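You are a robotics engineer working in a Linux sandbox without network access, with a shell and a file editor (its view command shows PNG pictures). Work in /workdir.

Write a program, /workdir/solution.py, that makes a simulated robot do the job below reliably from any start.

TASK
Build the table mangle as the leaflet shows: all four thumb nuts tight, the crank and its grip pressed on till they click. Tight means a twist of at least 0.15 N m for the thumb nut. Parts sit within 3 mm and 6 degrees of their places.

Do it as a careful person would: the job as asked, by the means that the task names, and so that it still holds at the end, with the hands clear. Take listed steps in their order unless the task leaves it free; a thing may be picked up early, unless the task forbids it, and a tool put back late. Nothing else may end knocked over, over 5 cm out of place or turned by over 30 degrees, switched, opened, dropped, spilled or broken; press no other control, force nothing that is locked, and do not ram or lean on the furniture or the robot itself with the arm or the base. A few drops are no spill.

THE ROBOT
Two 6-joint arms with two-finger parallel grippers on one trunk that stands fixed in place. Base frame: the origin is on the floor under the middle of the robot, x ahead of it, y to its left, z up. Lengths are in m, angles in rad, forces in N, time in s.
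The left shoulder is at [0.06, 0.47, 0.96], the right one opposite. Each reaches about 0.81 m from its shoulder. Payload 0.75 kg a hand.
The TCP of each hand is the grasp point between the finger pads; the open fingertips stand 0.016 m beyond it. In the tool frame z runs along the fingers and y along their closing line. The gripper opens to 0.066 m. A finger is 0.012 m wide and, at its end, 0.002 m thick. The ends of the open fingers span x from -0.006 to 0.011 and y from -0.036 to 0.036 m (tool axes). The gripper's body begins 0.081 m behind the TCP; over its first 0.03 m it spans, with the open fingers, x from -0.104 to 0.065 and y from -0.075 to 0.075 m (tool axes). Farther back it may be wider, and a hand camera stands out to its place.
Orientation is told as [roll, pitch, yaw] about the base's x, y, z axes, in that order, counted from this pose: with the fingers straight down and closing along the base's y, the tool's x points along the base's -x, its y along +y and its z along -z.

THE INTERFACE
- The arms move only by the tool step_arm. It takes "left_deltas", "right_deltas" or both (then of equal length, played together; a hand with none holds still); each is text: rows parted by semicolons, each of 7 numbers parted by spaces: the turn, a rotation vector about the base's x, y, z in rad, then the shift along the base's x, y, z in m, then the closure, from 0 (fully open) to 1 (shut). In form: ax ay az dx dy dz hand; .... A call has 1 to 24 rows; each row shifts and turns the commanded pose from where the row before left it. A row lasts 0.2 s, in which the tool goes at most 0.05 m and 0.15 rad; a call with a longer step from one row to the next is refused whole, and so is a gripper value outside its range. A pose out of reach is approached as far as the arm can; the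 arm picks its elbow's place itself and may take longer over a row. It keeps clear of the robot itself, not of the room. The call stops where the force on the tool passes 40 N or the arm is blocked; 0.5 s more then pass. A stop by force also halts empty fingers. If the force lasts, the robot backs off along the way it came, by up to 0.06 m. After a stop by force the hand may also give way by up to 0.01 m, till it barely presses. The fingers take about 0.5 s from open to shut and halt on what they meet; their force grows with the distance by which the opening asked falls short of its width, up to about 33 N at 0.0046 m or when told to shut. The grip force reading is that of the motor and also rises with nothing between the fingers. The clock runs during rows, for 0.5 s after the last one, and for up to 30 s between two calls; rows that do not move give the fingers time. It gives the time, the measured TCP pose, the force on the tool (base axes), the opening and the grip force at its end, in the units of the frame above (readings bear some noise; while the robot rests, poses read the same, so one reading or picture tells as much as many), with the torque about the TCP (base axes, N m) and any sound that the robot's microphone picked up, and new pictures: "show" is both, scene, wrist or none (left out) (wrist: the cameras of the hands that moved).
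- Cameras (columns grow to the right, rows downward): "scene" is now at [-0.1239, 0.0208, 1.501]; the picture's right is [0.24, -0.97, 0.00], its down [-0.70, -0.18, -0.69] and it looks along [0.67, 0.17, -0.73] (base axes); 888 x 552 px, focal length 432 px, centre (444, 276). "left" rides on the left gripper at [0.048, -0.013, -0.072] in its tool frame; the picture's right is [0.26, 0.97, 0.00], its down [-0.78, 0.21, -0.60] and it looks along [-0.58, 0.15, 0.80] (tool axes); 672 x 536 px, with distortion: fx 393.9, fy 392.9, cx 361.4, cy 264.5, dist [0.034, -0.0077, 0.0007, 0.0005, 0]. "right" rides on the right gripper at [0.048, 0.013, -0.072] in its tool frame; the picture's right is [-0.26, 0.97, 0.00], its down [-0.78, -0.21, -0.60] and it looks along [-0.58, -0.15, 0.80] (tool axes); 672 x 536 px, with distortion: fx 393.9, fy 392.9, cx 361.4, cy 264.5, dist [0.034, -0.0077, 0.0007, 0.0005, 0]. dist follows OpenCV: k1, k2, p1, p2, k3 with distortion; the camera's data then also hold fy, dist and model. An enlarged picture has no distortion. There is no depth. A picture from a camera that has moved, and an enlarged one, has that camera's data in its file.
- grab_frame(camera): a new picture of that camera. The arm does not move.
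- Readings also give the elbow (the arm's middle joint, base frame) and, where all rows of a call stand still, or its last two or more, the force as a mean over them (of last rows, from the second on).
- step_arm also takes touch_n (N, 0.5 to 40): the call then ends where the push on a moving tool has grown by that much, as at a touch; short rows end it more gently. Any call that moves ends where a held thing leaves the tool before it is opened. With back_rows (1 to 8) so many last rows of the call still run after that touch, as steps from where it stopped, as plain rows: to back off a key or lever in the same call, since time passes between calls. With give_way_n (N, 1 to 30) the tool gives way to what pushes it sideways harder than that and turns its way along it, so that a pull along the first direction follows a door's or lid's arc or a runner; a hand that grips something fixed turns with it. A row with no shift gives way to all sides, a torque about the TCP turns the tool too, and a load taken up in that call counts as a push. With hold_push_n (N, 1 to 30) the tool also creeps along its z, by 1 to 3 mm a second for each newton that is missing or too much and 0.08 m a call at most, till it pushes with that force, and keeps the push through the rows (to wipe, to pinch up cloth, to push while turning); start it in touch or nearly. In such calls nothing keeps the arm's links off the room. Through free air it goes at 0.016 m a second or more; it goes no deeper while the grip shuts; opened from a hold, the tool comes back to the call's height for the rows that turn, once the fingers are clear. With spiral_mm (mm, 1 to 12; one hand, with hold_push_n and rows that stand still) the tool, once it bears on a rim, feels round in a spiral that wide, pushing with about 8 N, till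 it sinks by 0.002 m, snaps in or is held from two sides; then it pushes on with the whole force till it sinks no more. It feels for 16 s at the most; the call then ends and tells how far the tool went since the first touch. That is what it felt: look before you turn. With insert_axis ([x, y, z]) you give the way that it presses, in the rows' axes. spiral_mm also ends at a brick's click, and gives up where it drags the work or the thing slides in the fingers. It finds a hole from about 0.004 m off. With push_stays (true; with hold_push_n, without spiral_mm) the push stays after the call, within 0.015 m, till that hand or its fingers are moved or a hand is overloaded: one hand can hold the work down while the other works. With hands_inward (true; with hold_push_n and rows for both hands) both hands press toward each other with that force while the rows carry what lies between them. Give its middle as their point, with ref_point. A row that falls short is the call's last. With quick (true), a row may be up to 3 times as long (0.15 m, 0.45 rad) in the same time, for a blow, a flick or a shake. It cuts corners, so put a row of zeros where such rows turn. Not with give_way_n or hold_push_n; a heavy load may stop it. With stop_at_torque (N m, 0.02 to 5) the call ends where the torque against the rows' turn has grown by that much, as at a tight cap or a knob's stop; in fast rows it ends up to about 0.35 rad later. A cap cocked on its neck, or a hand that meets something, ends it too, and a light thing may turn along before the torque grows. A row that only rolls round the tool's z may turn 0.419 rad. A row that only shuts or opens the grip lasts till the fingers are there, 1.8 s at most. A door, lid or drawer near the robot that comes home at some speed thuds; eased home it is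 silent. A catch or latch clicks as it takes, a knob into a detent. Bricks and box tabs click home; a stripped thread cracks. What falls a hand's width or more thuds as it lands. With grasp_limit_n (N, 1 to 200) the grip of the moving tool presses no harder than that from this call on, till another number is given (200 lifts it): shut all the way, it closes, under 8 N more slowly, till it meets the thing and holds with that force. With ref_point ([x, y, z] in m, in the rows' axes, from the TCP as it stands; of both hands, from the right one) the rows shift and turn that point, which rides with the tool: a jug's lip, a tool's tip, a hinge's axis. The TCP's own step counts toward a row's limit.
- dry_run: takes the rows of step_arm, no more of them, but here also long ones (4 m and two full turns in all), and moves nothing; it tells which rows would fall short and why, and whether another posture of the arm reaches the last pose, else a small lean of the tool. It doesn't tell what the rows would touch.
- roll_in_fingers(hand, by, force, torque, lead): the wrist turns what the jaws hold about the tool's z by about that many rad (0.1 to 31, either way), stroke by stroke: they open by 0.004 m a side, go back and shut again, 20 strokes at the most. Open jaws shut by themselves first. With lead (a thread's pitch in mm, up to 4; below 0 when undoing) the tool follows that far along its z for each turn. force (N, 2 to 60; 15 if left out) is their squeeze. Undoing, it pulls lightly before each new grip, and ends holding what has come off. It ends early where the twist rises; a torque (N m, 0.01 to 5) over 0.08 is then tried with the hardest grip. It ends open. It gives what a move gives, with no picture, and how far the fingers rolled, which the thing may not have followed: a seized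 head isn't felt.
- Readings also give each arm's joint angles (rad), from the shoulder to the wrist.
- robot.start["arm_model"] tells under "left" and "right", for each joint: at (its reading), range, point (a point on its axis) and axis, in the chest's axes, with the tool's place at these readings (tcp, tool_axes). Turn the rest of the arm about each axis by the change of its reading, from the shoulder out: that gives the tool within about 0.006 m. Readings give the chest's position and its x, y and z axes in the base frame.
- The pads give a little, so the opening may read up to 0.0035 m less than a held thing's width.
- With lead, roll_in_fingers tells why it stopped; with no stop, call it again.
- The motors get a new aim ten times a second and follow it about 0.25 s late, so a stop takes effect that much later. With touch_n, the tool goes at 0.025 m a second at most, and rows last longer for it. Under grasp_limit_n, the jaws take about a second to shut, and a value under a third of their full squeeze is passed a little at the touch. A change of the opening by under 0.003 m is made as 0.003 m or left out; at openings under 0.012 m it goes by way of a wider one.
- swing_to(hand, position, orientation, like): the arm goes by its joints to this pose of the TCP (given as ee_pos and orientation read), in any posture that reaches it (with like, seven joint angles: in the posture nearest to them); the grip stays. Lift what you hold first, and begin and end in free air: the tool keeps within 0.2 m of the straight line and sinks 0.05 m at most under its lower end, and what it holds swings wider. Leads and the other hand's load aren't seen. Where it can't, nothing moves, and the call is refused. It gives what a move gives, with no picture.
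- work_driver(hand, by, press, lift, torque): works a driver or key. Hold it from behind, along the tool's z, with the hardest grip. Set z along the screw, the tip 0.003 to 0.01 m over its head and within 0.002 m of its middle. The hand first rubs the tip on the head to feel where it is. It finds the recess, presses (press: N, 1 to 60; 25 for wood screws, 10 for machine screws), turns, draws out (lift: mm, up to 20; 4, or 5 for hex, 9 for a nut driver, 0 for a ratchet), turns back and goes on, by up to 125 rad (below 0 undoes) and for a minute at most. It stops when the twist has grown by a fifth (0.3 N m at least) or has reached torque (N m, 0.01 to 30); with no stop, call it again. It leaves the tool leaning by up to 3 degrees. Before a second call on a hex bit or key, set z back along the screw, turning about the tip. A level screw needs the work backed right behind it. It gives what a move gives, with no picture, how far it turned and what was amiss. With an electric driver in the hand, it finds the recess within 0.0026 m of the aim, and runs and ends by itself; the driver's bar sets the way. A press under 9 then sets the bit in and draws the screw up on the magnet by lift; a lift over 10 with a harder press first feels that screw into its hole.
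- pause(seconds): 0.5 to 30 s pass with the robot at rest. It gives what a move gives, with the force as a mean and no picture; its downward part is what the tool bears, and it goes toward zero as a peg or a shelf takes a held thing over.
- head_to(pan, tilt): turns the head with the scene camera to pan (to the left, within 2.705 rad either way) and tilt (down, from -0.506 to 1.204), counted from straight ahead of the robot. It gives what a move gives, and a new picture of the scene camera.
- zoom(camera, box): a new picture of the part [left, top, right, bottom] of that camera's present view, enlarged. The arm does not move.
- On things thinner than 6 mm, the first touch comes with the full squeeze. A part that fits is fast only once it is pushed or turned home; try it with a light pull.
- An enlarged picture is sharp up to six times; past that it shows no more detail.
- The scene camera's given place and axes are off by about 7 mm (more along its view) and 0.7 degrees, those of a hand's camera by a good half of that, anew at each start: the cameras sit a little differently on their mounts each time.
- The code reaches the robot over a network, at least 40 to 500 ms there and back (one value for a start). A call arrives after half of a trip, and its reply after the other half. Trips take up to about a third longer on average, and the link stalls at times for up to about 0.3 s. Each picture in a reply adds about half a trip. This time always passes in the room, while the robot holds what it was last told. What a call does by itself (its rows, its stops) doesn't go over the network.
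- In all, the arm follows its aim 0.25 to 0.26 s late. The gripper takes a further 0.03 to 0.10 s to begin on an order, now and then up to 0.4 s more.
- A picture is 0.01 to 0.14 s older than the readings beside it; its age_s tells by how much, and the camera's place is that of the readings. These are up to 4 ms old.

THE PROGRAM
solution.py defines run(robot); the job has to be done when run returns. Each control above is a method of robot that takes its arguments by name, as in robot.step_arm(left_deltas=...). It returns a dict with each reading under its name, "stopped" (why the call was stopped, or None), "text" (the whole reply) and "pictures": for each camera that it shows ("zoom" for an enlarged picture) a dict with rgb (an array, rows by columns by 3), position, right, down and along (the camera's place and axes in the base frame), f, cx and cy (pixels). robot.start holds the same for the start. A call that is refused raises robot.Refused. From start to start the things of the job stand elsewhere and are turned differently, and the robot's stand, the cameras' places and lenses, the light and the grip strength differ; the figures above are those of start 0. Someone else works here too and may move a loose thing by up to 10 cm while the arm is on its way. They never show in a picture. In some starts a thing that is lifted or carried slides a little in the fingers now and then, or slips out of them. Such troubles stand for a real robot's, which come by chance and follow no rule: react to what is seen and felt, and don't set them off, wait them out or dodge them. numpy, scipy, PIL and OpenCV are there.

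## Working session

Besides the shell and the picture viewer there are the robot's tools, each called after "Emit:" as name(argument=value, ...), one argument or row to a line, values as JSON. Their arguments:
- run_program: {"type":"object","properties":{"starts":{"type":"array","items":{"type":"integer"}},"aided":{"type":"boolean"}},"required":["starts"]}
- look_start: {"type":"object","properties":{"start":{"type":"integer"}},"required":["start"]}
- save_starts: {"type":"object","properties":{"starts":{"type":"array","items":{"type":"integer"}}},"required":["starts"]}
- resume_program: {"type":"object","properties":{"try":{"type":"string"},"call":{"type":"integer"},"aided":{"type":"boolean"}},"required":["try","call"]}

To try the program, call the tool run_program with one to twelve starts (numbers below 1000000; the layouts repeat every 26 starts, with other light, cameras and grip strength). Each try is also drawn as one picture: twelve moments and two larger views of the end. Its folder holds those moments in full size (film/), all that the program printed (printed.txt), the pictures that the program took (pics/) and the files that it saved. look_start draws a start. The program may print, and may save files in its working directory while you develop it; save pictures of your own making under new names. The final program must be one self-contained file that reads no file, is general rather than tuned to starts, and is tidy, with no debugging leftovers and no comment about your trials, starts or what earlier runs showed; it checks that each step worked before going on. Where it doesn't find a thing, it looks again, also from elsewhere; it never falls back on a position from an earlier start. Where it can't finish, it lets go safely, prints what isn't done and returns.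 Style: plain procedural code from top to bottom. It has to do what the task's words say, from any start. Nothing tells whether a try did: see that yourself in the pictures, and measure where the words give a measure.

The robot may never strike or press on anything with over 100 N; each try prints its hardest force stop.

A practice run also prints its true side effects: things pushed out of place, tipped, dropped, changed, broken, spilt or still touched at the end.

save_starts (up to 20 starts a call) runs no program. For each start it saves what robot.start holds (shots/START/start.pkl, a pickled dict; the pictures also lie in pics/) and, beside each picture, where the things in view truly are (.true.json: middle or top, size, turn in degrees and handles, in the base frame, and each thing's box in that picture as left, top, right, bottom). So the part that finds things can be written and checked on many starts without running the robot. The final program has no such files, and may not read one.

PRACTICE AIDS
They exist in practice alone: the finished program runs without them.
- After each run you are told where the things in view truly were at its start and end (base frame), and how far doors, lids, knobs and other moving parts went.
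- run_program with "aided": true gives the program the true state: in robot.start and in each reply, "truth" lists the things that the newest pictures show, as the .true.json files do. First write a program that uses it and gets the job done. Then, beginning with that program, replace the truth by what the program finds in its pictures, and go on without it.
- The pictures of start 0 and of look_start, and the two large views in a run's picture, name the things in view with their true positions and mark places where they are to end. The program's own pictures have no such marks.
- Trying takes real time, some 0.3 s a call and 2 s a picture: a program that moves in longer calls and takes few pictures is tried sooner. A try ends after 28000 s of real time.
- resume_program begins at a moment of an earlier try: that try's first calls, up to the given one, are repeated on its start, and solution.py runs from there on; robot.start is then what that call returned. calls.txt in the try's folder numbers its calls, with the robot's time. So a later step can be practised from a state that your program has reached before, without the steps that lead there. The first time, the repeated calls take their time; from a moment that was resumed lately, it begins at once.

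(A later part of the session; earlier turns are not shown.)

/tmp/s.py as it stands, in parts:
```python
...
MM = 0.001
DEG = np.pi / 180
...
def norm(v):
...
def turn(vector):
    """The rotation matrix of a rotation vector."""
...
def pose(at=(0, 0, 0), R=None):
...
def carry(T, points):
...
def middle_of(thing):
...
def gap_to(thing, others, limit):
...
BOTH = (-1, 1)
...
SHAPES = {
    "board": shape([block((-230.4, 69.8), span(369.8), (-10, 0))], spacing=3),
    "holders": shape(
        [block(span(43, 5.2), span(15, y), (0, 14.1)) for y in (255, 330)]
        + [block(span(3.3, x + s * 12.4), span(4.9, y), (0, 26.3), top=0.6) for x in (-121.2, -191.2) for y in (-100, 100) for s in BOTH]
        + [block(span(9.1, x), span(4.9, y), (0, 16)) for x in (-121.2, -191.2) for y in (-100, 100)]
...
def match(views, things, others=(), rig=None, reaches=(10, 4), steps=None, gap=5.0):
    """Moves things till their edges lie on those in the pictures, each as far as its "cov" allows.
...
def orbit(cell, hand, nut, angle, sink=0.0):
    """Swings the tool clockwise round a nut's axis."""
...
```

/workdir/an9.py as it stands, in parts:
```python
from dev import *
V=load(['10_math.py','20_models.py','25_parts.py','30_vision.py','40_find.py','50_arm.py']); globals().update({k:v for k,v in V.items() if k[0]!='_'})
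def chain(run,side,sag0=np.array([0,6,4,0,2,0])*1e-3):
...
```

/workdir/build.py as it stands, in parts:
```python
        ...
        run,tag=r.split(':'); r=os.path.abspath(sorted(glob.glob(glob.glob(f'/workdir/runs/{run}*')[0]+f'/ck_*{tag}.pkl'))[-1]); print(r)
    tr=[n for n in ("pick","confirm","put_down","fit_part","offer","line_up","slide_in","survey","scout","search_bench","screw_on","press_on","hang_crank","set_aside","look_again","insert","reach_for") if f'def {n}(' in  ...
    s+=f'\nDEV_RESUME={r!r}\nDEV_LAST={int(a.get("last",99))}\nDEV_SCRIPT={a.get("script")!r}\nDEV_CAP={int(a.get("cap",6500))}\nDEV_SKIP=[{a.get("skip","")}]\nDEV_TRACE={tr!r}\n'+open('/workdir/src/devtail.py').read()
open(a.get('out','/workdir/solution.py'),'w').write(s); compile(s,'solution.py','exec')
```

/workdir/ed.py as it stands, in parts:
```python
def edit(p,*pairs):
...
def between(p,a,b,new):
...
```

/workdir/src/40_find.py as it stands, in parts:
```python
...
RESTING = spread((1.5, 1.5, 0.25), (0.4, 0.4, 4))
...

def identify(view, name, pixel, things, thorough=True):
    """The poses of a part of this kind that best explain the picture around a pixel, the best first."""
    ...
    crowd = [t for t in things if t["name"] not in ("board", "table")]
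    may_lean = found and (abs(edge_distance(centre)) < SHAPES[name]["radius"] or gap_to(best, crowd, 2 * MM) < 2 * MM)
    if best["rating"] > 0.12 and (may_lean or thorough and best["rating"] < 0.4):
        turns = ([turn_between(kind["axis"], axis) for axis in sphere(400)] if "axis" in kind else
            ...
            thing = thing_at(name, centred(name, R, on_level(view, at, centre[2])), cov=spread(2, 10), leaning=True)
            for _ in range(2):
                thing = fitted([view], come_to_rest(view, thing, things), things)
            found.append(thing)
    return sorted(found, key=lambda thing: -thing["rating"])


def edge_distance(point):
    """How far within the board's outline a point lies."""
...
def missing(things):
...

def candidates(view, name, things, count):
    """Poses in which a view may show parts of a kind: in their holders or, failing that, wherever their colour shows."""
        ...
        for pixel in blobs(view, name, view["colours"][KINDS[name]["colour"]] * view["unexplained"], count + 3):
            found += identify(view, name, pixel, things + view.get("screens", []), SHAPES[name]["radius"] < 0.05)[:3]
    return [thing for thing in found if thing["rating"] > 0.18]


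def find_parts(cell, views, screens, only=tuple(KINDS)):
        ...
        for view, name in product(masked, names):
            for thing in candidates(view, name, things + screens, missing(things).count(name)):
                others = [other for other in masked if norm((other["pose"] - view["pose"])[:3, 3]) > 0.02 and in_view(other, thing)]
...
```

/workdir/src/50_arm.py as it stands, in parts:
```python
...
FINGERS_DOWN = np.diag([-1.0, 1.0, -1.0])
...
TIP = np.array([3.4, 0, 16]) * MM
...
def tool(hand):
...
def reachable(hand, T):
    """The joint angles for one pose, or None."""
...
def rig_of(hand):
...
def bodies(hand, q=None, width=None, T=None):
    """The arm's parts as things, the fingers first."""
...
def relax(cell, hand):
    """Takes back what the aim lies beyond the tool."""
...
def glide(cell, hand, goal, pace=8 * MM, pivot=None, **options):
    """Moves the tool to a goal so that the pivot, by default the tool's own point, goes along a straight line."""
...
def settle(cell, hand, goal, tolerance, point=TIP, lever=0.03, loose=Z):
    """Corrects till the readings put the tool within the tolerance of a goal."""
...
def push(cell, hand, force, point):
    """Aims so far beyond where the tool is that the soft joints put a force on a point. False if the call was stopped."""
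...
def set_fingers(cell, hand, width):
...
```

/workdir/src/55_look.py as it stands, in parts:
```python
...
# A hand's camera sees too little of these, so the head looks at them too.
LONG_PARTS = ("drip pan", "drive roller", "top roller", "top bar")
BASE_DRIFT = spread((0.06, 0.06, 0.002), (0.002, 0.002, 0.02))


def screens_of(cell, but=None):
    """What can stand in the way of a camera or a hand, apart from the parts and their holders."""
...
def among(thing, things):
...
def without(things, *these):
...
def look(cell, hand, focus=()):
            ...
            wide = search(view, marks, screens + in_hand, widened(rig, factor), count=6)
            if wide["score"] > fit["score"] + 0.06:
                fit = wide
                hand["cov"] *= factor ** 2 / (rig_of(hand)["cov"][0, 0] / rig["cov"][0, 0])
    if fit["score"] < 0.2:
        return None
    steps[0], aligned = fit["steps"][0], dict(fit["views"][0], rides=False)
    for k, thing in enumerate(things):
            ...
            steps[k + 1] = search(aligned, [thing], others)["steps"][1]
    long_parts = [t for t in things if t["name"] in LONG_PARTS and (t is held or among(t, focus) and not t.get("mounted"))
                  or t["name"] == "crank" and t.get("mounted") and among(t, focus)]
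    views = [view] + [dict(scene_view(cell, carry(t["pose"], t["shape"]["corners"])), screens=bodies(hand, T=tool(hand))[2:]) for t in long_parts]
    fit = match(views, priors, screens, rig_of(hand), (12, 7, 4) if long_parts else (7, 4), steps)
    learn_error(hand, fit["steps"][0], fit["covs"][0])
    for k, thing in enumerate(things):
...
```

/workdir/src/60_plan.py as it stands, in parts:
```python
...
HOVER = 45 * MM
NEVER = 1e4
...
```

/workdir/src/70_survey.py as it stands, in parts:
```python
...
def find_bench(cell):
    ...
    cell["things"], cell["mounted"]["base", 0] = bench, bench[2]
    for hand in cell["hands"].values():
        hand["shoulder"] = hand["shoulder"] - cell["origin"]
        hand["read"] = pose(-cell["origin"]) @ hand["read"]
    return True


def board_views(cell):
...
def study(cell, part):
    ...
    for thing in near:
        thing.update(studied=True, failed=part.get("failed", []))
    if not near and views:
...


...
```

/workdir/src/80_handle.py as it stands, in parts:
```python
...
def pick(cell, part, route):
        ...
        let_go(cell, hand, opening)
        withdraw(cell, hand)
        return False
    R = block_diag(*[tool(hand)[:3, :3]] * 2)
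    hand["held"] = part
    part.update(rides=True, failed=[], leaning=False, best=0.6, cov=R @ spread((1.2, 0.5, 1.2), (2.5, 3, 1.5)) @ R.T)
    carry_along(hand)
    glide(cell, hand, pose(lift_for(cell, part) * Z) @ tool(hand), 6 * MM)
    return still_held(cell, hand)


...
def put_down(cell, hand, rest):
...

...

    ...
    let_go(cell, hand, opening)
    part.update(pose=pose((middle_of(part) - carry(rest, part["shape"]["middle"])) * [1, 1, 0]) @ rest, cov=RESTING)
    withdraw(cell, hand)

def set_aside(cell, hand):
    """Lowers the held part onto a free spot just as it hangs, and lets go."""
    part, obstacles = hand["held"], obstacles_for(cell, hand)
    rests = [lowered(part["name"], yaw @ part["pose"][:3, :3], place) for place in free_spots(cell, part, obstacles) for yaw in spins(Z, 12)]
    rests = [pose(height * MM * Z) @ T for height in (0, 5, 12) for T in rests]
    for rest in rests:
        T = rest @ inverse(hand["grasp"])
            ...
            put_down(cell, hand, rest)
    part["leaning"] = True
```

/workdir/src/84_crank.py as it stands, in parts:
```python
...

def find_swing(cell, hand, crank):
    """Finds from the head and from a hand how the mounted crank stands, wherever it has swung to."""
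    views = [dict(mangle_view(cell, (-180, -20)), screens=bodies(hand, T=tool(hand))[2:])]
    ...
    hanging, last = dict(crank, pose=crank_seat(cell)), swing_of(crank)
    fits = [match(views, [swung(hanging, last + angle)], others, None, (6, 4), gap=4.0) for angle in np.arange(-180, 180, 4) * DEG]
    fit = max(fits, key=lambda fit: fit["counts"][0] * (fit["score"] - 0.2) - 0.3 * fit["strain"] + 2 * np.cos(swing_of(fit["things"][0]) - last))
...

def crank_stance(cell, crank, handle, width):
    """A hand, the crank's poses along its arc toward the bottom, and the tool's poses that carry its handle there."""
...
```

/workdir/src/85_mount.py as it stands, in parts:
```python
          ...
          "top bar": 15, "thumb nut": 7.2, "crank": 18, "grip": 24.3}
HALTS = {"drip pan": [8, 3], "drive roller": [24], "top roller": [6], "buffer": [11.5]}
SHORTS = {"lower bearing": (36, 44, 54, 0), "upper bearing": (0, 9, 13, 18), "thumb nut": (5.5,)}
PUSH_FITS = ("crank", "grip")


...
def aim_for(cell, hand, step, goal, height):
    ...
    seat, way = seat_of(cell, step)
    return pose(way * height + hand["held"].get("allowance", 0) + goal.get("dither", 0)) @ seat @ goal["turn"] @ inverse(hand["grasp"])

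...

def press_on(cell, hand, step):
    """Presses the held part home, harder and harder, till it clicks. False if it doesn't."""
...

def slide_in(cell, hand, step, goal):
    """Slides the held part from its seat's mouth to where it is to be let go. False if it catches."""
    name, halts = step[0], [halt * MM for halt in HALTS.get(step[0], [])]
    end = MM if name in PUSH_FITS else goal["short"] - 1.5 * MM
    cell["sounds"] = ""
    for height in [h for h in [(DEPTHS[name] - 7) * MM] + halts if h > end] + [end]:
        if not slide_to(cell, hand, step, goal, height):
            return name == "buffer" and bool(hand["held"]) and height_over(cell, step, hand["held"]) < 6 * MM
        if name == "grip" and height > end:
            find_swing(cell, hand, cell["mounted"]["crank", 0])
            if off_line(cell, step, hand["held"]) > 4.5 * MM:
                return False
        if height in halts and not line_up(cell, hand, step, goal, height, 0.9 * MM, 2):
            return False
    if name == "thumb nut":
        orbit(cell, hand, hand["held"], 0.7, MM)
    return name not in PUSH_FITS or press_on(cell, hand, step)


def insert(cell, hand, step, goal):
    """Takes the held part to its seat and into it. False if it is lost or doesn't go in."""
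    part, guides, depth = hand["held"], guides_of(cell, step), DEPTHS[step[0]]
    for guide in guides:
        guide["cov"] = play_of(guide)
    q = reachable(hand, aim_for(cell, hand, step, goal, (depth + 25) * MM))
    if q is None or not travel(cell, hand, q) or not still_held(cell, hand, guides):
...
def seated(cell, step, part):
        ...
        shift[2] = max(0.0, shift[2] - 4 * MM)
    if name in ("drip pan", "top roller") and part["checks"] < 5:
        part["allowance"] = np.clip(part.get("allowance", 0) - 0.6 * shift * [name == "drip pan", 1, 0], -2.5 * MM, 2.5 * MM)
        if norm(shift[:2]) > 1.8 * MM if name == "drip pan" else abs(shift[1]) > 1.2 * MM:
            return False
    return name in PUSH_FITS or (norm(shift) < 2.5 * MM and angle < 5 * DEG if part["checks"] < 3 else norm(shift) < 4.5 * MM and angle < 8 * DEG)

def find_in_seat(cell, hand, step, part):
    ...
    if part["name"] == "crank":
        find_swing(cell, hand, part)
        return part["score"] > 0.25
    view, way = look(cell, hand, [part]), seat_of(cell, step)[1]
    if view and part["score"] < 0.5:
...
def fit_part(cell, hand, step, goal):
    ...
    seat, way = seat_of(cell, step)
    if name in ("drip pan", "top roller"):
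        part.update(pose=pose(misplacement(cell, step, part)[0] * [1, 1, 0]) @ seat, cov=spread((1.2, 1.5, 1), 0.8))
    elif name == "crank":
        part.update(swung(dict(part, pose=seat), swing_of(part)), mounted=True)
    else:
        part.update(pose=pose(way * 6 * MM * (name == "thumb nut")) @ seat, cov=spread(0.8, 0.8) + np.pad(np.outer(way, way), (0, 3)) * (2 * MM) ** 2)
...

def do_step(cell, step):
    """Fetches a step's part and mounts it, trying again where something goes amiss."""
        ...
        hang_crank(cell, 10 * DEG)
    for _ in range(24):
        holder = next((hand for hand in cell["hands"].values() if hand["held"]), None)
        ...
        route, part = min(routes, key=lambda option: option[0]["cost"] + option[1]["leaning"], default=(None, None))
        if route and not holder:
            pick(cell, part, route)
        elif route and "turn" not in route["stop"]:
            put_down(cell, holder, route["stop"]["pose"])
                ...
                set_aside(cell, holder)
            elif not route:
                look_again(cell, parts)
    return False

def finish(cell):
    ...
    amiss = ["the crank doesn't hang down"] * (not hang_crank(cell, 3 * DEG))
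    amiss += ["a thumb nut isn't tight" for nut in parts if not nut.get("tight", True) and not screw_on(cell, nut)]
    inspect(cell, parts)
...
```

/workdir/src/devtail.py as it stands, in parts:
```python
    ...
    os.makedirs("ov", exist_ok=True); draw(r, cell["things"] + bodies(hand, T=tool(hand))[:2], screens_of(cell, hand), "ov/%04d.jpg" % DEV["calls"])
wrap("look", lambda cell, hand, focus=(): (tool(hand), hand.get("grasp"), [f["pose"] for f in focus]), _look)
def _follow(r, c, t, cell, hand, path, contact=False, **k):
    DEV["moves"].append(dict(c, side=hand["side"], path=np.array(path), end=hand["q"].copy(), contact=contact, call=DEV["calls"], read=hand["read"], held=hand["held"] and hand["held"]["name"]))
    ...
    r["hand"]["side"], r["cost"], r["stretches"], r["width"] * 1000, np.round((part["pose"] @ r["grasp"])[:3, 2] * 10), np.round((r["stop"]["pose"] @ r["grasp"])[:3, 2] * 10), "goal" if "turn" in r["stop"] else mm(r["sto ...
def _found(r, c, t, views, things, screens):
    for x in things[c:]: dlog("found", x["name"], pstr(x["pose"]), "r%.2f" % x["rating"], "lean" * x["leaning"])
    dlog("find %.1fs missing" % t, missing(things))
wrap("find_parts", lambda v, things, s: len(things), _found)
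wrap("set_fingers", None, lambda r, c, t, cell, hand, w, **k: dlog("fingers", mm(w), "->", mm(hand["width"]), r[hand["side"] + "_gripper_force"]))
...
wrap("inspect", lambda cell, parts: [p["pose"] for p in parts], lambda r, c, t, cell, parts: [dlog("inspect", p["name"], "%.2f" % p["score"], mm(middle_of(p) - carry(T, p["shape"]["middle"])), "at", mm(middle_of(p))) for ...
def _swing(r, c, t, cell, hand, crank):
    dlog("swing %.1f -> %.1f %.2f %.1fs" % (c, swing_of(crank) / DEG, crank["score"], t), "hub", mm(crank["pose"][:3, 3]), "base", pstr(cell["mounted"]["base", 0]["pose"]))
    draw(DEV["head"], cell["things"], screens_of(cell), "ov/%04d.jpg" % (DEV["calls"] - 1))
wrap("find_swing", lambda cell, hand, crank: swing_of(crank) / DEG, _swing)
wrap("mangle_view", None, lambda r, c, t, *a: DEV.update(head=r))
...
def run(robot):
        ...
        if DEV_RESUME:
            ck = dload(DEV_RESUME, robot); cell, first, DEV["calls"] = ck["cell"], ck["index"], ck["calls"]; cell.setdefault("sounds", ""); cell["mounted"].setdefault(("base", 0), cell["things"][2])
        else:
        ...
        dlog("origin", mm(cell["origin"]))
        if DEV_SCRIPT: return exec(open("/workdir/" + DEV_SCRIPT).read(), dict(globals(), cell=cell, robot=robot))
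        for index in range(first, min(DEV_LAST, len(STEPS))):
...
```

```bash
cd /workdir; cat > /tmp/e2.py <<'E'
import sys; sys.path.insert(0,'/workdir')
from ed import *
edit('40_find.py',('''    may_lean = found and (abs(edge_distance(centre)) < SHAPES[name]["radius"] or gap_to(best, crowd, 2 * MM) < 2 * MM)
    if best["rating"] > 0.12 and (may_lean or thorough and best["rating"] < 0.4):''',
'''    radius = SHAPES[name]["radius"]
    may_lean = found and radius < 0.05 and (abs(edge_distance(centre)) < radius or gap_to(best, crowd, 2 * MM) < 2 * MM)
    if best["rating"] > 0.13 and (may_lean or thorough and best["rating"] < 0.4):'''),
('def identify(view, name, pixel, things, thorough=True):','def identify(view, name, pixel, things, thorough):'),
('def candidates(view, name, things, count):','def candidates(view, name, things, count, thorough):'),
('SHAPES[name]["radius"] < 0.05)[:3]','thorough or SHAPES[name]["radius"] < 0.05)[:3]'),
('missing(things).count(name)):','missing(things).count(name), len(only) == 1):'))

edit('55_look.py',('''            if wide["score"] > fit["score"] + 0.06:
''','''            if wide["score"] > fit["score"] + max(0.06, 18 / (wide["counts"].sum() + 1)):
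'''),
('''    if fit["score"] < 0.2:
        return None
''','''    if fit["score"] < 0.2 and fit["counts"].sum() > 120:
        return None
'''),
('''    long_parts = [t for t in things if t["name"] in LONG_PARTS and (t is held or among(t, focus) and not t.get("mounted"))
                  or t["name"] == "crank" and t.get("mounted") and among(t, focus)]
    views = [view] + [dict(scene_view(cell, carry(t["pose"], t["shape"]["corners"])), screens=bodies(hand, T=tool(hand))[2:]) for t in long_parts]
    fit = match(views, priors, screens, rig_of(hand), (12, 7, 4) if long_parts else (7, 4), steps)
''','''    watched = [t for t in things if t["name"] in LONG_PARTS and (t is held or among(t, focus) and not t.get("mounted"))
               or t["name"] in PUSH_FITS and (t is held and focus or t.get("mounted") and among(t, focus))][:1]
    views = [view] + [dict(scene_view(cell, carry(t["pose"], t["shape"]["corners"])), screens=bodies(hand, T=tool(hand))[2:]) for t in watched]
    fit = match(views, priors, screens, rig_of(hand), (12, 7, 4) if watched else (7, 4), steps)
'''),
('''LONG_PARTS = ("drip pan", "drive roller", "top roller", "top bar")
''','''LONG_PARTS = ("drip pan", "drive roller", "top roller", "top bar")
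PUSH_FITS = ("crank", "grip")
'''))

edit('80_handle.py',('''    hand["held"] = part
    part.update(rides=True''','''    hand["held"] = part
    if not part["leaning"] and middle_of(part)[2] < 0.08 and lift_for(cell, part) <= HOVER:
        part["lay"] = part["pose"]
    part.update(rides=True'''),
('''    part.update(pose=pose((middle_of(part) - carry(rest, part["shape"]["middle"])) * [1, 1, 0]) @ rest, cov=RESTING)''',
'''    part.update(pose=pose((middle_of(part) - carry(rest, part["shape"]["middle"])) * [1, 1, 0]) @ rest, cov=RESTING, rating=1.0)'''),
('''    rests = [pose(height * MM * Z) @ T for height in (0, 5, 12) for T in rests]
''','''    rests = [pose(height * MM * Z) @ T for height in (0, 5, 12) for T in rests + resting_poses(cell, part, obstacles)]
'''),
('''    part["leaning"] = True''','''    part.update(leaning=True, studied=False)'''),
('''    """Lowers the held part onto a free spot just as it hangs, and lets go."""''','''    """Lowers the held part onto a free spot, if need be just as it hangs, and lets go."""'''))

edit('84_crank.py',('''def find_swing(cell, hand, crank):
    """Finds from the head and from a hand how the mounted crank stands, wherever it has swung to."""''',
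'''def find_swing(cell, hand, crank, reach=48):
    """Finds from the head and from a hand how the mounted crank stands, having swung by up to reach degrees."""'''),
('np.arange(-180, 180, 4) * DEG]','np.arange(-reach, reach, 4) * DEG]'),
('''def crank_stance(''','''def side_stances():
    """Orientations of the tool whose fingers close across the rollers' axis, and how far each tilts along that axis."""
    return [(turn(lean * Y) @ turn(tilt * X) @ turn(side * np.pi / 2 * Z) @ FINGERS_DOWN, tilt, side)
            for lean, tilt, side in product(np.arange(-70, 61, 5) * DEG, np.arange(0, 85, 7) * DEG, BOTH)]


def crank_stance('''),
('''        for hand in cell["hands"].values():
            for lean, tilt, side in product(np.arange(-70, 61, 5) * DEG, np.arange(0, 71, 7) * DEG, BOTH):
                R = turn(lean * Y) @ turn(tilt * X) @ turn(side * np.pi / 2 * Z) @ FINGERS_DOWN
                poses = np.array([pose(carry(stage["pose"], handle) + R @ (4 * MM * Z - TIP), R) for stage in stages])
                options.append((posture_cost(hand, np.r_[poses, backed(poses[[0, -1]], HOVER)], 0).max() + abs(tilt - 0.5) - 0.3 * side, hand, poses))
''','''        for hand, (R, tilt, side) in product(cell["hands"].values(), side_stances()):
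            poses = np.array([pose(carry(stage["pose"], handle) + R @ (4 * MM * Z - TIP), R) for stage in stages])
            options.append((posture_cost(hand, np.r_[poses, backed(poses[[0, -1]], HOVER)], 0).max() + abs(tilt - 0.5) - 0.3 * side, hand, poses))
'''),
('''        find_swing(cell, hand, crank)
    return abs(swing_of(crank)) <= tolerance''','''        find_swing(cell, hand, crank, 180 if abs(swing_of(crank)) > 30 * DEG else 48)
    return abs(swing_of(crank)) <= tolerance


# ---------------------------------------------------------------- pressing the crank and its grip home

# In mm: the middle of each one's outer face, and how wide the fingers stand to press on it, clear of the crank's bore.
FACES = {"crank": (np.array([0, -22, 0]), 13), "grip": (np.array([0, -40, 0]), 4)}


def on_face(part, R, gap):
    """The tool's pose, turned by R, that has its fingertips so far off a part's outer face."""
    leading = TIP + 5 * MM * X * np.clip(4 * R[1, 0], -1, 1)
    return pose(carry(part["pose"], FACES[part["name"]][0] * MM - gap * Y) - R @ leading, R)


def pressing_stance(cell, part):
    """The hand that presses on a part's outer face, and its orientation: as nearly along the axis as its reach allows."""
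    obstacles, width, options = without(cell["things"], part) + screens_of(cell)[:3], FACES[part["name"]][1] * MM, []
    for hand, (R, tilt, _) in product(cell["hands"].values(), side_stances()):
        poses = np.array([on_face(part, R, gap * MM) for gap in (-12, 5, 30)])
        options.append((posture_cost(hand, poses, 0).max() - 4 * np.sin(tilt), hand, R, poses))
    for cost, hand, R, poses in sorted(options, key=lambda option: option[0]):
        if cost < NEVER / 2 and room_at(hand, poses[1], width, [part]) > 3.5 * MM and all(room_at(hand, T, width, obstacles) > 3 * MM for T in poses[1:]):
            return hand, R
    return None, None


def hold_down(cell, hand):
    """Sets a hand's fingertips on the top bar and presses, so that the mangle can't slide."""
    bar, obstacles = cell["mounted"]["top bar", 0], obstacles_for(cell, hand)
    point = middle_of(bar) + np.array([0, -35 * hand["sign"], 13]) * MM
    poses = [pose(point - R @ TIP, R) for R, tilt, _ in side_stances() if tilt == 0]
    for T in sorted(poses, key=lambda T: posture_cost(hand, pose(HOVER * Z) @ T, 0)):
        if posture_cost(hand, np.array([T, pose(HOVER * Z) @ T]), 0).max() < NEVER and room_at(hand, pose(10 * MM * Z) @ T, 0, obstacles) > 3 * MM:
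            set_fingers(cell, hand, 0.0)
            if travel(cell, hand, reachable(hand, pose(HOVER * Z) @ T)) and look(cell, hand):
                glide(cell, hand, pose(8 * MM * Z) @ T)
                settle(cell, hand, pose(6 * MM * Z) @ T, 1.5 * MM)
                glide(cell, hand, T, 3 * MM, contact=True)
                push(cell, hand, -18 * Z, point)
            return


def press(cell, hand, way, point, forces):
    """Presses a point of the tool against the way out of a seat, harder and harder, till the part clicks or gives way too far."""
    start = tool(hand)[:3, 3]
    for force in forces:
        if "snap" in cell["sounds"] or (start - tool(hand)[:3, 3]) @ way > 22 * MM or not push(cell, hand, -force * way, carry(tool(hand), point)):
            break
    relax(cell, hand)


def press_home(cell, part, attempts):
    """Presses a part that sits on its pin home with the fingertips. If it resists, the other hand holds the mangle down."""
    for attempt in range(attempts):
        hand, R = pressing_stance(cell, part) if "snap" not in cell["sounds"] else (None, None)
        if hand is None:
            break
        helper, way = other_hand(cell, hand), -part["pose"][:3, 1]
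        park(cell, helper)
        set_fingers(cell, hand, FACES[part["name"]][1] * MM)
        travel(cell, hand, reachable(hand, on_face(part, R, 30 * MM)))
        if attempt:
            hold_down(cell, helper)
        for gap in (30, 12, 4, 4):
            glide(cell, hand, on_face(part, R, gap * MM), 6 * MM)
            look(cell, hand, [part])
        settle(cell, hand, on_face(part, R, 3 * MM), 0.8 * MM, TIP, 0.01, way)
        glide(cell, hand, on_face(part, R, -2 * MM), 2.5 * MM, contact=True)
        press(cell, hand, way, TIP, (range(6, 40, 4), (8, 16, 24, 40), (10, 18, 50))[attempt])
        glide(cell, hand, pose(way * 30 * MM) @ tool(hand), 6 * MM)
        if attempt:
            relax(cell, helper)
            glide(cell, helper, pose(HOVER * Z) @ tool(helper))
        find_swing(cell, hand, cell["mounted"].get(("crank", 0), part))
    return "snap" in cell["sounds"]'''))

edit('85_mount.py',
('HALTS = {"drip pan": [8, 3], "drive roller": [24], "top roller": [6], "buffer": [11.5]}','HALTS = {"drip pan": [8], "drive roller": [24], "buffer": [11.5]}'),
('''"thumb nut": (5.5,)}
PUSH_FITS = ("crank", "grip")
''','''"thumb nut": (5.5,), "drip pan": (3,), "top roller": (3,)}
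# These have play in their seats, so they are lined up once more just before they are let go.
CENTRED = ("drip pan", "top roller")
'''),
('pose(way * height + hand["held"].get("allowance", 0) + goal.get("dither", 0))','pose(way * height + goal.get("dither", 0))'))
between('85_mount.py','def press_on(','def insert(','''def slide_in(cell, hand, step, goal):
    """Slides the held part from its seat's mouth to where it is to be let go. False if it catches."""
    name, halts = step[0], [halt * MM for halt in HALTS.get(step[0], [])]
    entry, end = (DEPTHS[name] - 10, MM) if name in PUSH_FITS else (DEPTHS[name] - 7, goal["short"] - 1.5 * MM * (name not in CENTRED))
    for height in [h for h in [entry * MM] + halts if h > end] + [end]:
        if not slide_to(cell, hand, step, goal, height):
            return bool(hand["held"]) and name in PUSH_FITS + ("buffer",) and height_over(cell, step, hand["held"]) < (6 if name == "buffer" else 9) * MM
        if height in halts and not line_up(cell, hand, step, goal, height, 0.9 * MM, 2):
            return False
    if name == "thumb nut":
        orbit(cell, hand, hand["held"], 0.7, MM)
    if name in PUSH_FITS:
        press(cell, hand, seat_of(cell, step)[1], hand["grasp"][:3, 3], PINCH_FORCES)
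    return name not in CENTRED or line_up(cell, hand, step, goal, end, 0.45 * MM, 6)


''')
edit('85_mount.py',('CENTRED = ("drip pan", "top roller")\n','CENTRED = ("drip pan", "top roller")\nPINCH_FORCES = (4, 8, 12)\n'),
('''    for guide in guides:
        guide["cov"] = play_of(guide)
''','''    cell["sounds"] = ""
    for guide in guides:
        guide["cov"] = play_of(guide)
'''),
('''    for _ in range(2):
        if step[0] == "grip":
''','''    for attempt in range(2):
        if step[0] == "grip" and attempt:
'''),
('''    if name in ("drip pan", "top roller") and part["checks"] < 5:
        part["allowance"] = np.clip(part.get("allowance", 0) - 0.6 * shift * [name == "drip pan", 1, 0], -2.5 * MM, 2.5 * MM)
        if norm(shift[:2]) > 1.8 * MM if name == "drip pan" else abs(shift[1]) > 1.2 * MM:
            return False
''','''    if name in CENTRED and part["checks"] < 5 and (norm(shift[:2]) > 2.3 * MM if name == "drip pan" else abs(shift[1]) > 1.4 * MM):
        return False
'''),
('''        find_swing(cell, hand, part)
        return part["score"] > 0.25
''','''        find_swing(cell, hand, part, 180)
        return part["score"] > 0.25
'''),
('''    if name in ("drip pan", "top roller"):
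        part.update(pose''','''    if name in CENTRED:
        part.update(pose'''),
('''        part.update(swung(dict(part, pose=seat), swing_of(part)), mounted=True)
''','''        part.update(swung(dict(part, pose=seat), swing_of(part)))
'''),
('''    withdraw(cell, hand)
    if not find_in_seat(cell, hand, step, part) and name not in PUSH_FITS:
        forget(cell, part)
''','''    part["mounted"] = name in PUSH_FITS
    withdraw(cell, hand)
    found = find_in_seat(cell, hand, step, part)
    if name in PUSH_FITS:
        part["clicked"] = press_home(cell, part, 3 if found else 1)
    if not found and not part.get("clicked"):
        forget(cell, part)
'''),
('''        if route and not holder:
            pick(cell, part, route)
''','''        doubtful = [] if holder else [part for part in ([part] if route else parts) if is_doubtful(part)]
        if doubtful:
            study(cell, doubtful[0])
        elif route and not holder:
            pick(cell, part, route)
'''),
('''            elif not route:
                look_again(cell, parts)
''','''            elif not route and parts:
                study(cell, parts[setbacks % len(parts)])
'''),
('''def do_step(''','''def is_doubtful(part):
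    """Whether a loose part needs a closer look: it leans, showed poorly, or has eluded the fingers again and again."""
    misses = len(part.get("failed", []))
    if misses >= part.get("patience", 2):
        part.update(patience=misses + 2, studied=False, rating=0.0)
    return not part.get("studied") and not part.get("astray") and (part["leaning"] or part["rating"] < (0.4 if part["shape"]["radius"] < 0.05 else 0.3))


def do_step('''),
('''    for _ in range(24):''','''    for _ in range(30):'''),
('''    amiss += ["a thumb nut isn't tight" for''','''    amiss += ["the %s didn't click" % name for name in PUSH_FITS if not cell["mounted"][name, 0]["clicked"]]
    amiss += ["a thumb nut isn't tight" for'''))
edit('70_survey.py',('''        thing.update(studied=True, failed=part.get("failed", []))''','''        thing.update(studied=True, failed=part.get("failed", []), patience=part.get("patience", 2))'''))
E
python /tmp/e2.py; sed -i 's/"press_on","hang_crank","set_aside","look_again"/"press_home","hold_down","hang_crank","set_aside","study"/' build.py
python - <<'E'
import sys; sys.path.insert(0,'/workdir')
from ed import *
edit('devtail.py',('def _found(r, c, t, views, things, screens):\n','def _found(r, c, t, cell, *a):\n    things = cell["things"]\n'),
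('wrap("find_parts", lambda v, things, s: len(things), _found)','wrap("find_parts", lambda cell, *a: len(cell["things"]), _found)'),
('def _swing(r, c, t, cell, hand, crank):','def _swing(r, c, t, cell, hand, crank, *a):'),
('wrap("find_swing", lambda cell, hand, crank: swing_of','wrap("find_swing", lambda cell, hand, crank, *a: swing_of'),
('def _follow(r, c, t, cell, hand, path, contact=False, **k):','def _follow(r, c, t, cell, hand, path, contact=False, again=2):'),
('''wrap("look", lambda cell, hand, focus=(): (tool(hand)''','''def _prelook(cell, hand, focus):
    os.makedirs("lk", exist_ok=True)
    with open("lk/%04d.pkl" % (DEV["calls"] + 1), "wb") as f: strip(cell)(f).dump(dict(cell=cell, hand=hand, focus=focus))
wrap("pressing_stance", None, lambda r, c, t, cell, part: dlog("stance", r[0] and (r[0]["side"], np.round(r[1][:, 2] * 10), np.round(r[1][:, 0] * 10))))
wrap("look", lambda cell, hand, focus=(): (_prelook(cell, hand, focus) or tool(hand)'''),
('cell.setdefault("sounds", "");','cell.setdefault("sounds", ""); cell.setdefault("blanks", []);'))
E
python chk.py 2>&1 | tail -20; sed -n '/^def fit_part/,$p' src/85_mount.py
```

```text
unused local loose_parts name
unused local set_up y
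unused local swing_room R
unused local find_swing views
unused local find_swing others
unused local find_swing hanging
unused local crank_stance handle
unused local crank_stance R
unused local hang_crank start
unused local goals_of depth
unused local goals_of seat
unused local goals_of way
unused local guides_of cell
unused local rub radius
unused local rub way
unused local rub T
unused local find_in_seat way
unused local find_in_seat others
unused []
2456 lines
def fit_part(cell, hand, step, goal):
    """Puts the held part into its seat, lets go and checks how it sits."""
    part, name = hand["held"], step[0]
    if not insert(cell, hand, step, goal):
        return False
    let_go(cell, hand, opening_for(hand, tool(hand), hand["pinch"], obstacles_for(cell, hand))[0])
    seat, way = seat_of(cell, step)
    if name in CENTRED:
        part.update(pose=pose(misplacement(cell, step, part)[0] * [1, 1, 0]) @ seat, cov=spread((1.2, 1.5, 1), 0.8))
    elif name == "crank":
        part.update(swung(dict(part, pose=seat), swing_of(part)))
    else:
        part.update(pose=pose(way * 6 * MM * (name == "thumb nut")) @ seat, cov=spread(0.8, 0.8) + np.pad(np.outer(way, way), (0, 3)) * (2 * MM) ** 2)
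    part["mounted"] = name in PUSH_FITS
    withdraw(cell, hand)
    found = find_in_seat(cell, hand, step, part)
    if name in PUSH_FITS:
        part["clicked"] = press_home(cell, part, 3 if found else 1)
    if not found and not part.get("clicked"):
        forget(cell, part)
        return False
    part["mounted"] = seated(cell, step, part)
    if part["mounted"] and name == "thumb nut" and not screw_on(cell, part) and not screw_on(cell, part):
        part["mounted"] = height_over(cell, step, part) < 4.8 * MM
    if part["mounted"]:
        part["cov"] = play_of(part)
        cell["mounted"][step[:2]] = part
    part["astray"] = not part["mounted"]
    return part["mounted"]


def is_doubtful(part):
    """Whether a loose part needs a closer look: it leans, showed poorly, or has eluded the fingers again and again."""
    misses = len(part.get("failed", []))
    if misses >= part.get("patience", 2):
        part.update(patience=misses + 2, studied=False, rating=0.0)
    return not part.get("studied") and not part.get("astray") and (part["leaning"] or part["rating"] < (0.4 if part["shape"]["radius"] < 0.05 else 0.3))


def do_step(cell, step):
    """Fetches a step's part and mounts it, trying again where something goes amiss."""
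    name, setbacks = step[0], 0
    if name == "grip":
        hang_crank(cell, 10 * DEG)
    for _ in range(30):
        holder = next((hand for hand in cell["hands"].values() if hand["held"]), None)
        if not loose_parts(cell, name):
            search_bench(cell, name)
        parts = [holder["held"]] if holder else [part for part in loose_parts(cell, name) if part.get("astray")] or loose_parts(cell, name)
        routes = [(route, part) for part in parts for route in [plan(cell, part, goals_of(cell, step))] if route]
        route, part = min(routes, key=lambda option: option[0]["cost"] + option[1]["leaning"], default=(None, None))
        doubtful = [] if holder else [part for part in ([part] if route else parts) if is_doubtful(part)]
        if doubtful:
            study(cell, doubtful[0])
        elif route and not holder:
            pick(cell, part, route)
        elif route and "turn" not in route["stop"]:
            put_down(cell, holder, route["stop"]["pose"])
        elif route and fit_part(cell, holder, step, route["stop"]):
            return True
        else:
            setbacks += 1
            if setbacks > 5:
                break
            if holder and holder["held"] and (not route or setbacks == 3):
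                set_aside(cell, holder)
            elif not route and parts:
                study(cell, parts[setbacks % len(parts)])
    return False


def finish(cell):
    """Hangs the crank, goes back to nuts that didn't get tight and looks the mangle over. Gives what is amiss."""
    crank, parts = cell["mounted"]["crank", 0], [cell["mounted"][step[:2]] for step in STEPS[:-1]]
    forget(cell, cell["mounted"]["grip", 0])
    crank["shape"] = SHAPES["crank with grip"]
    find_swing(cell, min(cell["hands"].values(), key=lambda hand: norm(tool(hand)[:3, 3] - middle_of(crank))), crank)
    amiss = ["the crank doesn't hang down"] * (not hang_crank(cell, 3 * DEG))
    amiss += ["the %s didn't click" % name for name in PUSH_FITS if not cell["mounted"][name, 0]["clicked"]]
    amiss += ["a thumb nut isn't tight" for nut in parts if not nut.get("tight", True) and not screw_on(cell, nut)]
    inspect(cell, parts)
    for step, part in zip(STEPS, parts):
        shift, angle = misplacement(cell, step, part)
        amiss += ["the %s seems to sit off its place" % step[0]] * bool(norm(shift) > 3 * MM or angle > 6 * DEG)
    return amiss
```

```bash
cd /workdir && ls && wc -l src/*.py && cat build.py && ls runs | tail -8
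```

```text
an1.py
an10.py
an11.py
an12.py
an2.py
an3.py
an4.py
an5.py
an6.py
an7.py
an8.py
an9.py
ba.pkl
ba.py
build.py
cal1.pkl
cal1.py
chk.py
dev.py
dv.py
ed.py
g1.py
g2.py
g3.py
lay.py
lay2.py
lg.py
mkscenes.py
models_par.py
mont.py
mv.py
obs6.pkl
ov.py
ov1.py
ov2.py
pics
reg.pkl
runs
scenes.pkl
shots
solution.py
src
src_bak1
src_bak2
st.py
start0
t1.py
t2.py
t3.py
t9.py
tri.py
w1.py
w10.py
w11.py
w12.py
w13.py
w14.py
w15.py
w16.py
w17.py
w18.py
w19.py
w2.py
w20.py
w21.py
w22.py
w23.py
w24.py
w3.py
w4.py
w5.py
w6.py
w7.py
w8.py
w9.py
w9p.py
x1.py
x2.py
x3.py
   211 src/10_math.py
    93 src/20_models.py
    81 src/25_parts.py
   271 src/30_vision.py
   206 src/40_find.py
   289 src/50_arm.py
   127 src/55_look.py
   271 src/60_plan.py
   167 src/70_survey.py
   161 src/80_handle.py
   109 src/83_nuts.py
   156 src/84_crank.py
   295 src/85_mount.py
    18 src/99_run.py
   116 src/devtail.py
    93 src/exp.py
    35 src/explib.py
    33 src/kin0.py
  2732 total
import sys,glob,os
a=dict(x.split('=') for x in sys.argv[1:] if '=' in x)
s=''.join(open(f).read() for f in sorted(glob.glob('/workdir/src/[0-9][0-9]_*.py')))
if 'final' not in sys.argv:
    r=a.get('resume')
    if r:
        run,tag=r.split(':'); r=os.path.abspath(sorted(glob.glob(glob.glob(f'/workdir/runs/{run}*')[0]+f'/ck_*{tag}.pkl'))[-1]); print(r)
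    tr=[n for n in ("pick","confirm","put_down","fit_part","offer","line_up","slide_in","survey","scout","search_bench","screw_on","press_home","hold_down","hang_crank","set_aside","study","insert","reach_for") if f'def {n}(' in s]
    s+=f'\nDEV_RESUME={r!r}\nDEV_LAST={int(a.get("last",99))}\nDEV_SCRIPT={a.get("script")!r}\nDEV_CAP={int(a.get("cap",6500))}\nDEV_SKIP=[{a.get("skip","")}]\nDEV_TRACE={tr!r}\n'+open('/workdir/src/devtail.py').read()
open(a.get('out','/workdir/solution.py'),'w').write(s); compile(s,'solution.py','exec')
025_start4
026_start4
027_start4
028_start4
029_start105
029_start107
029_start116
029_start127
```

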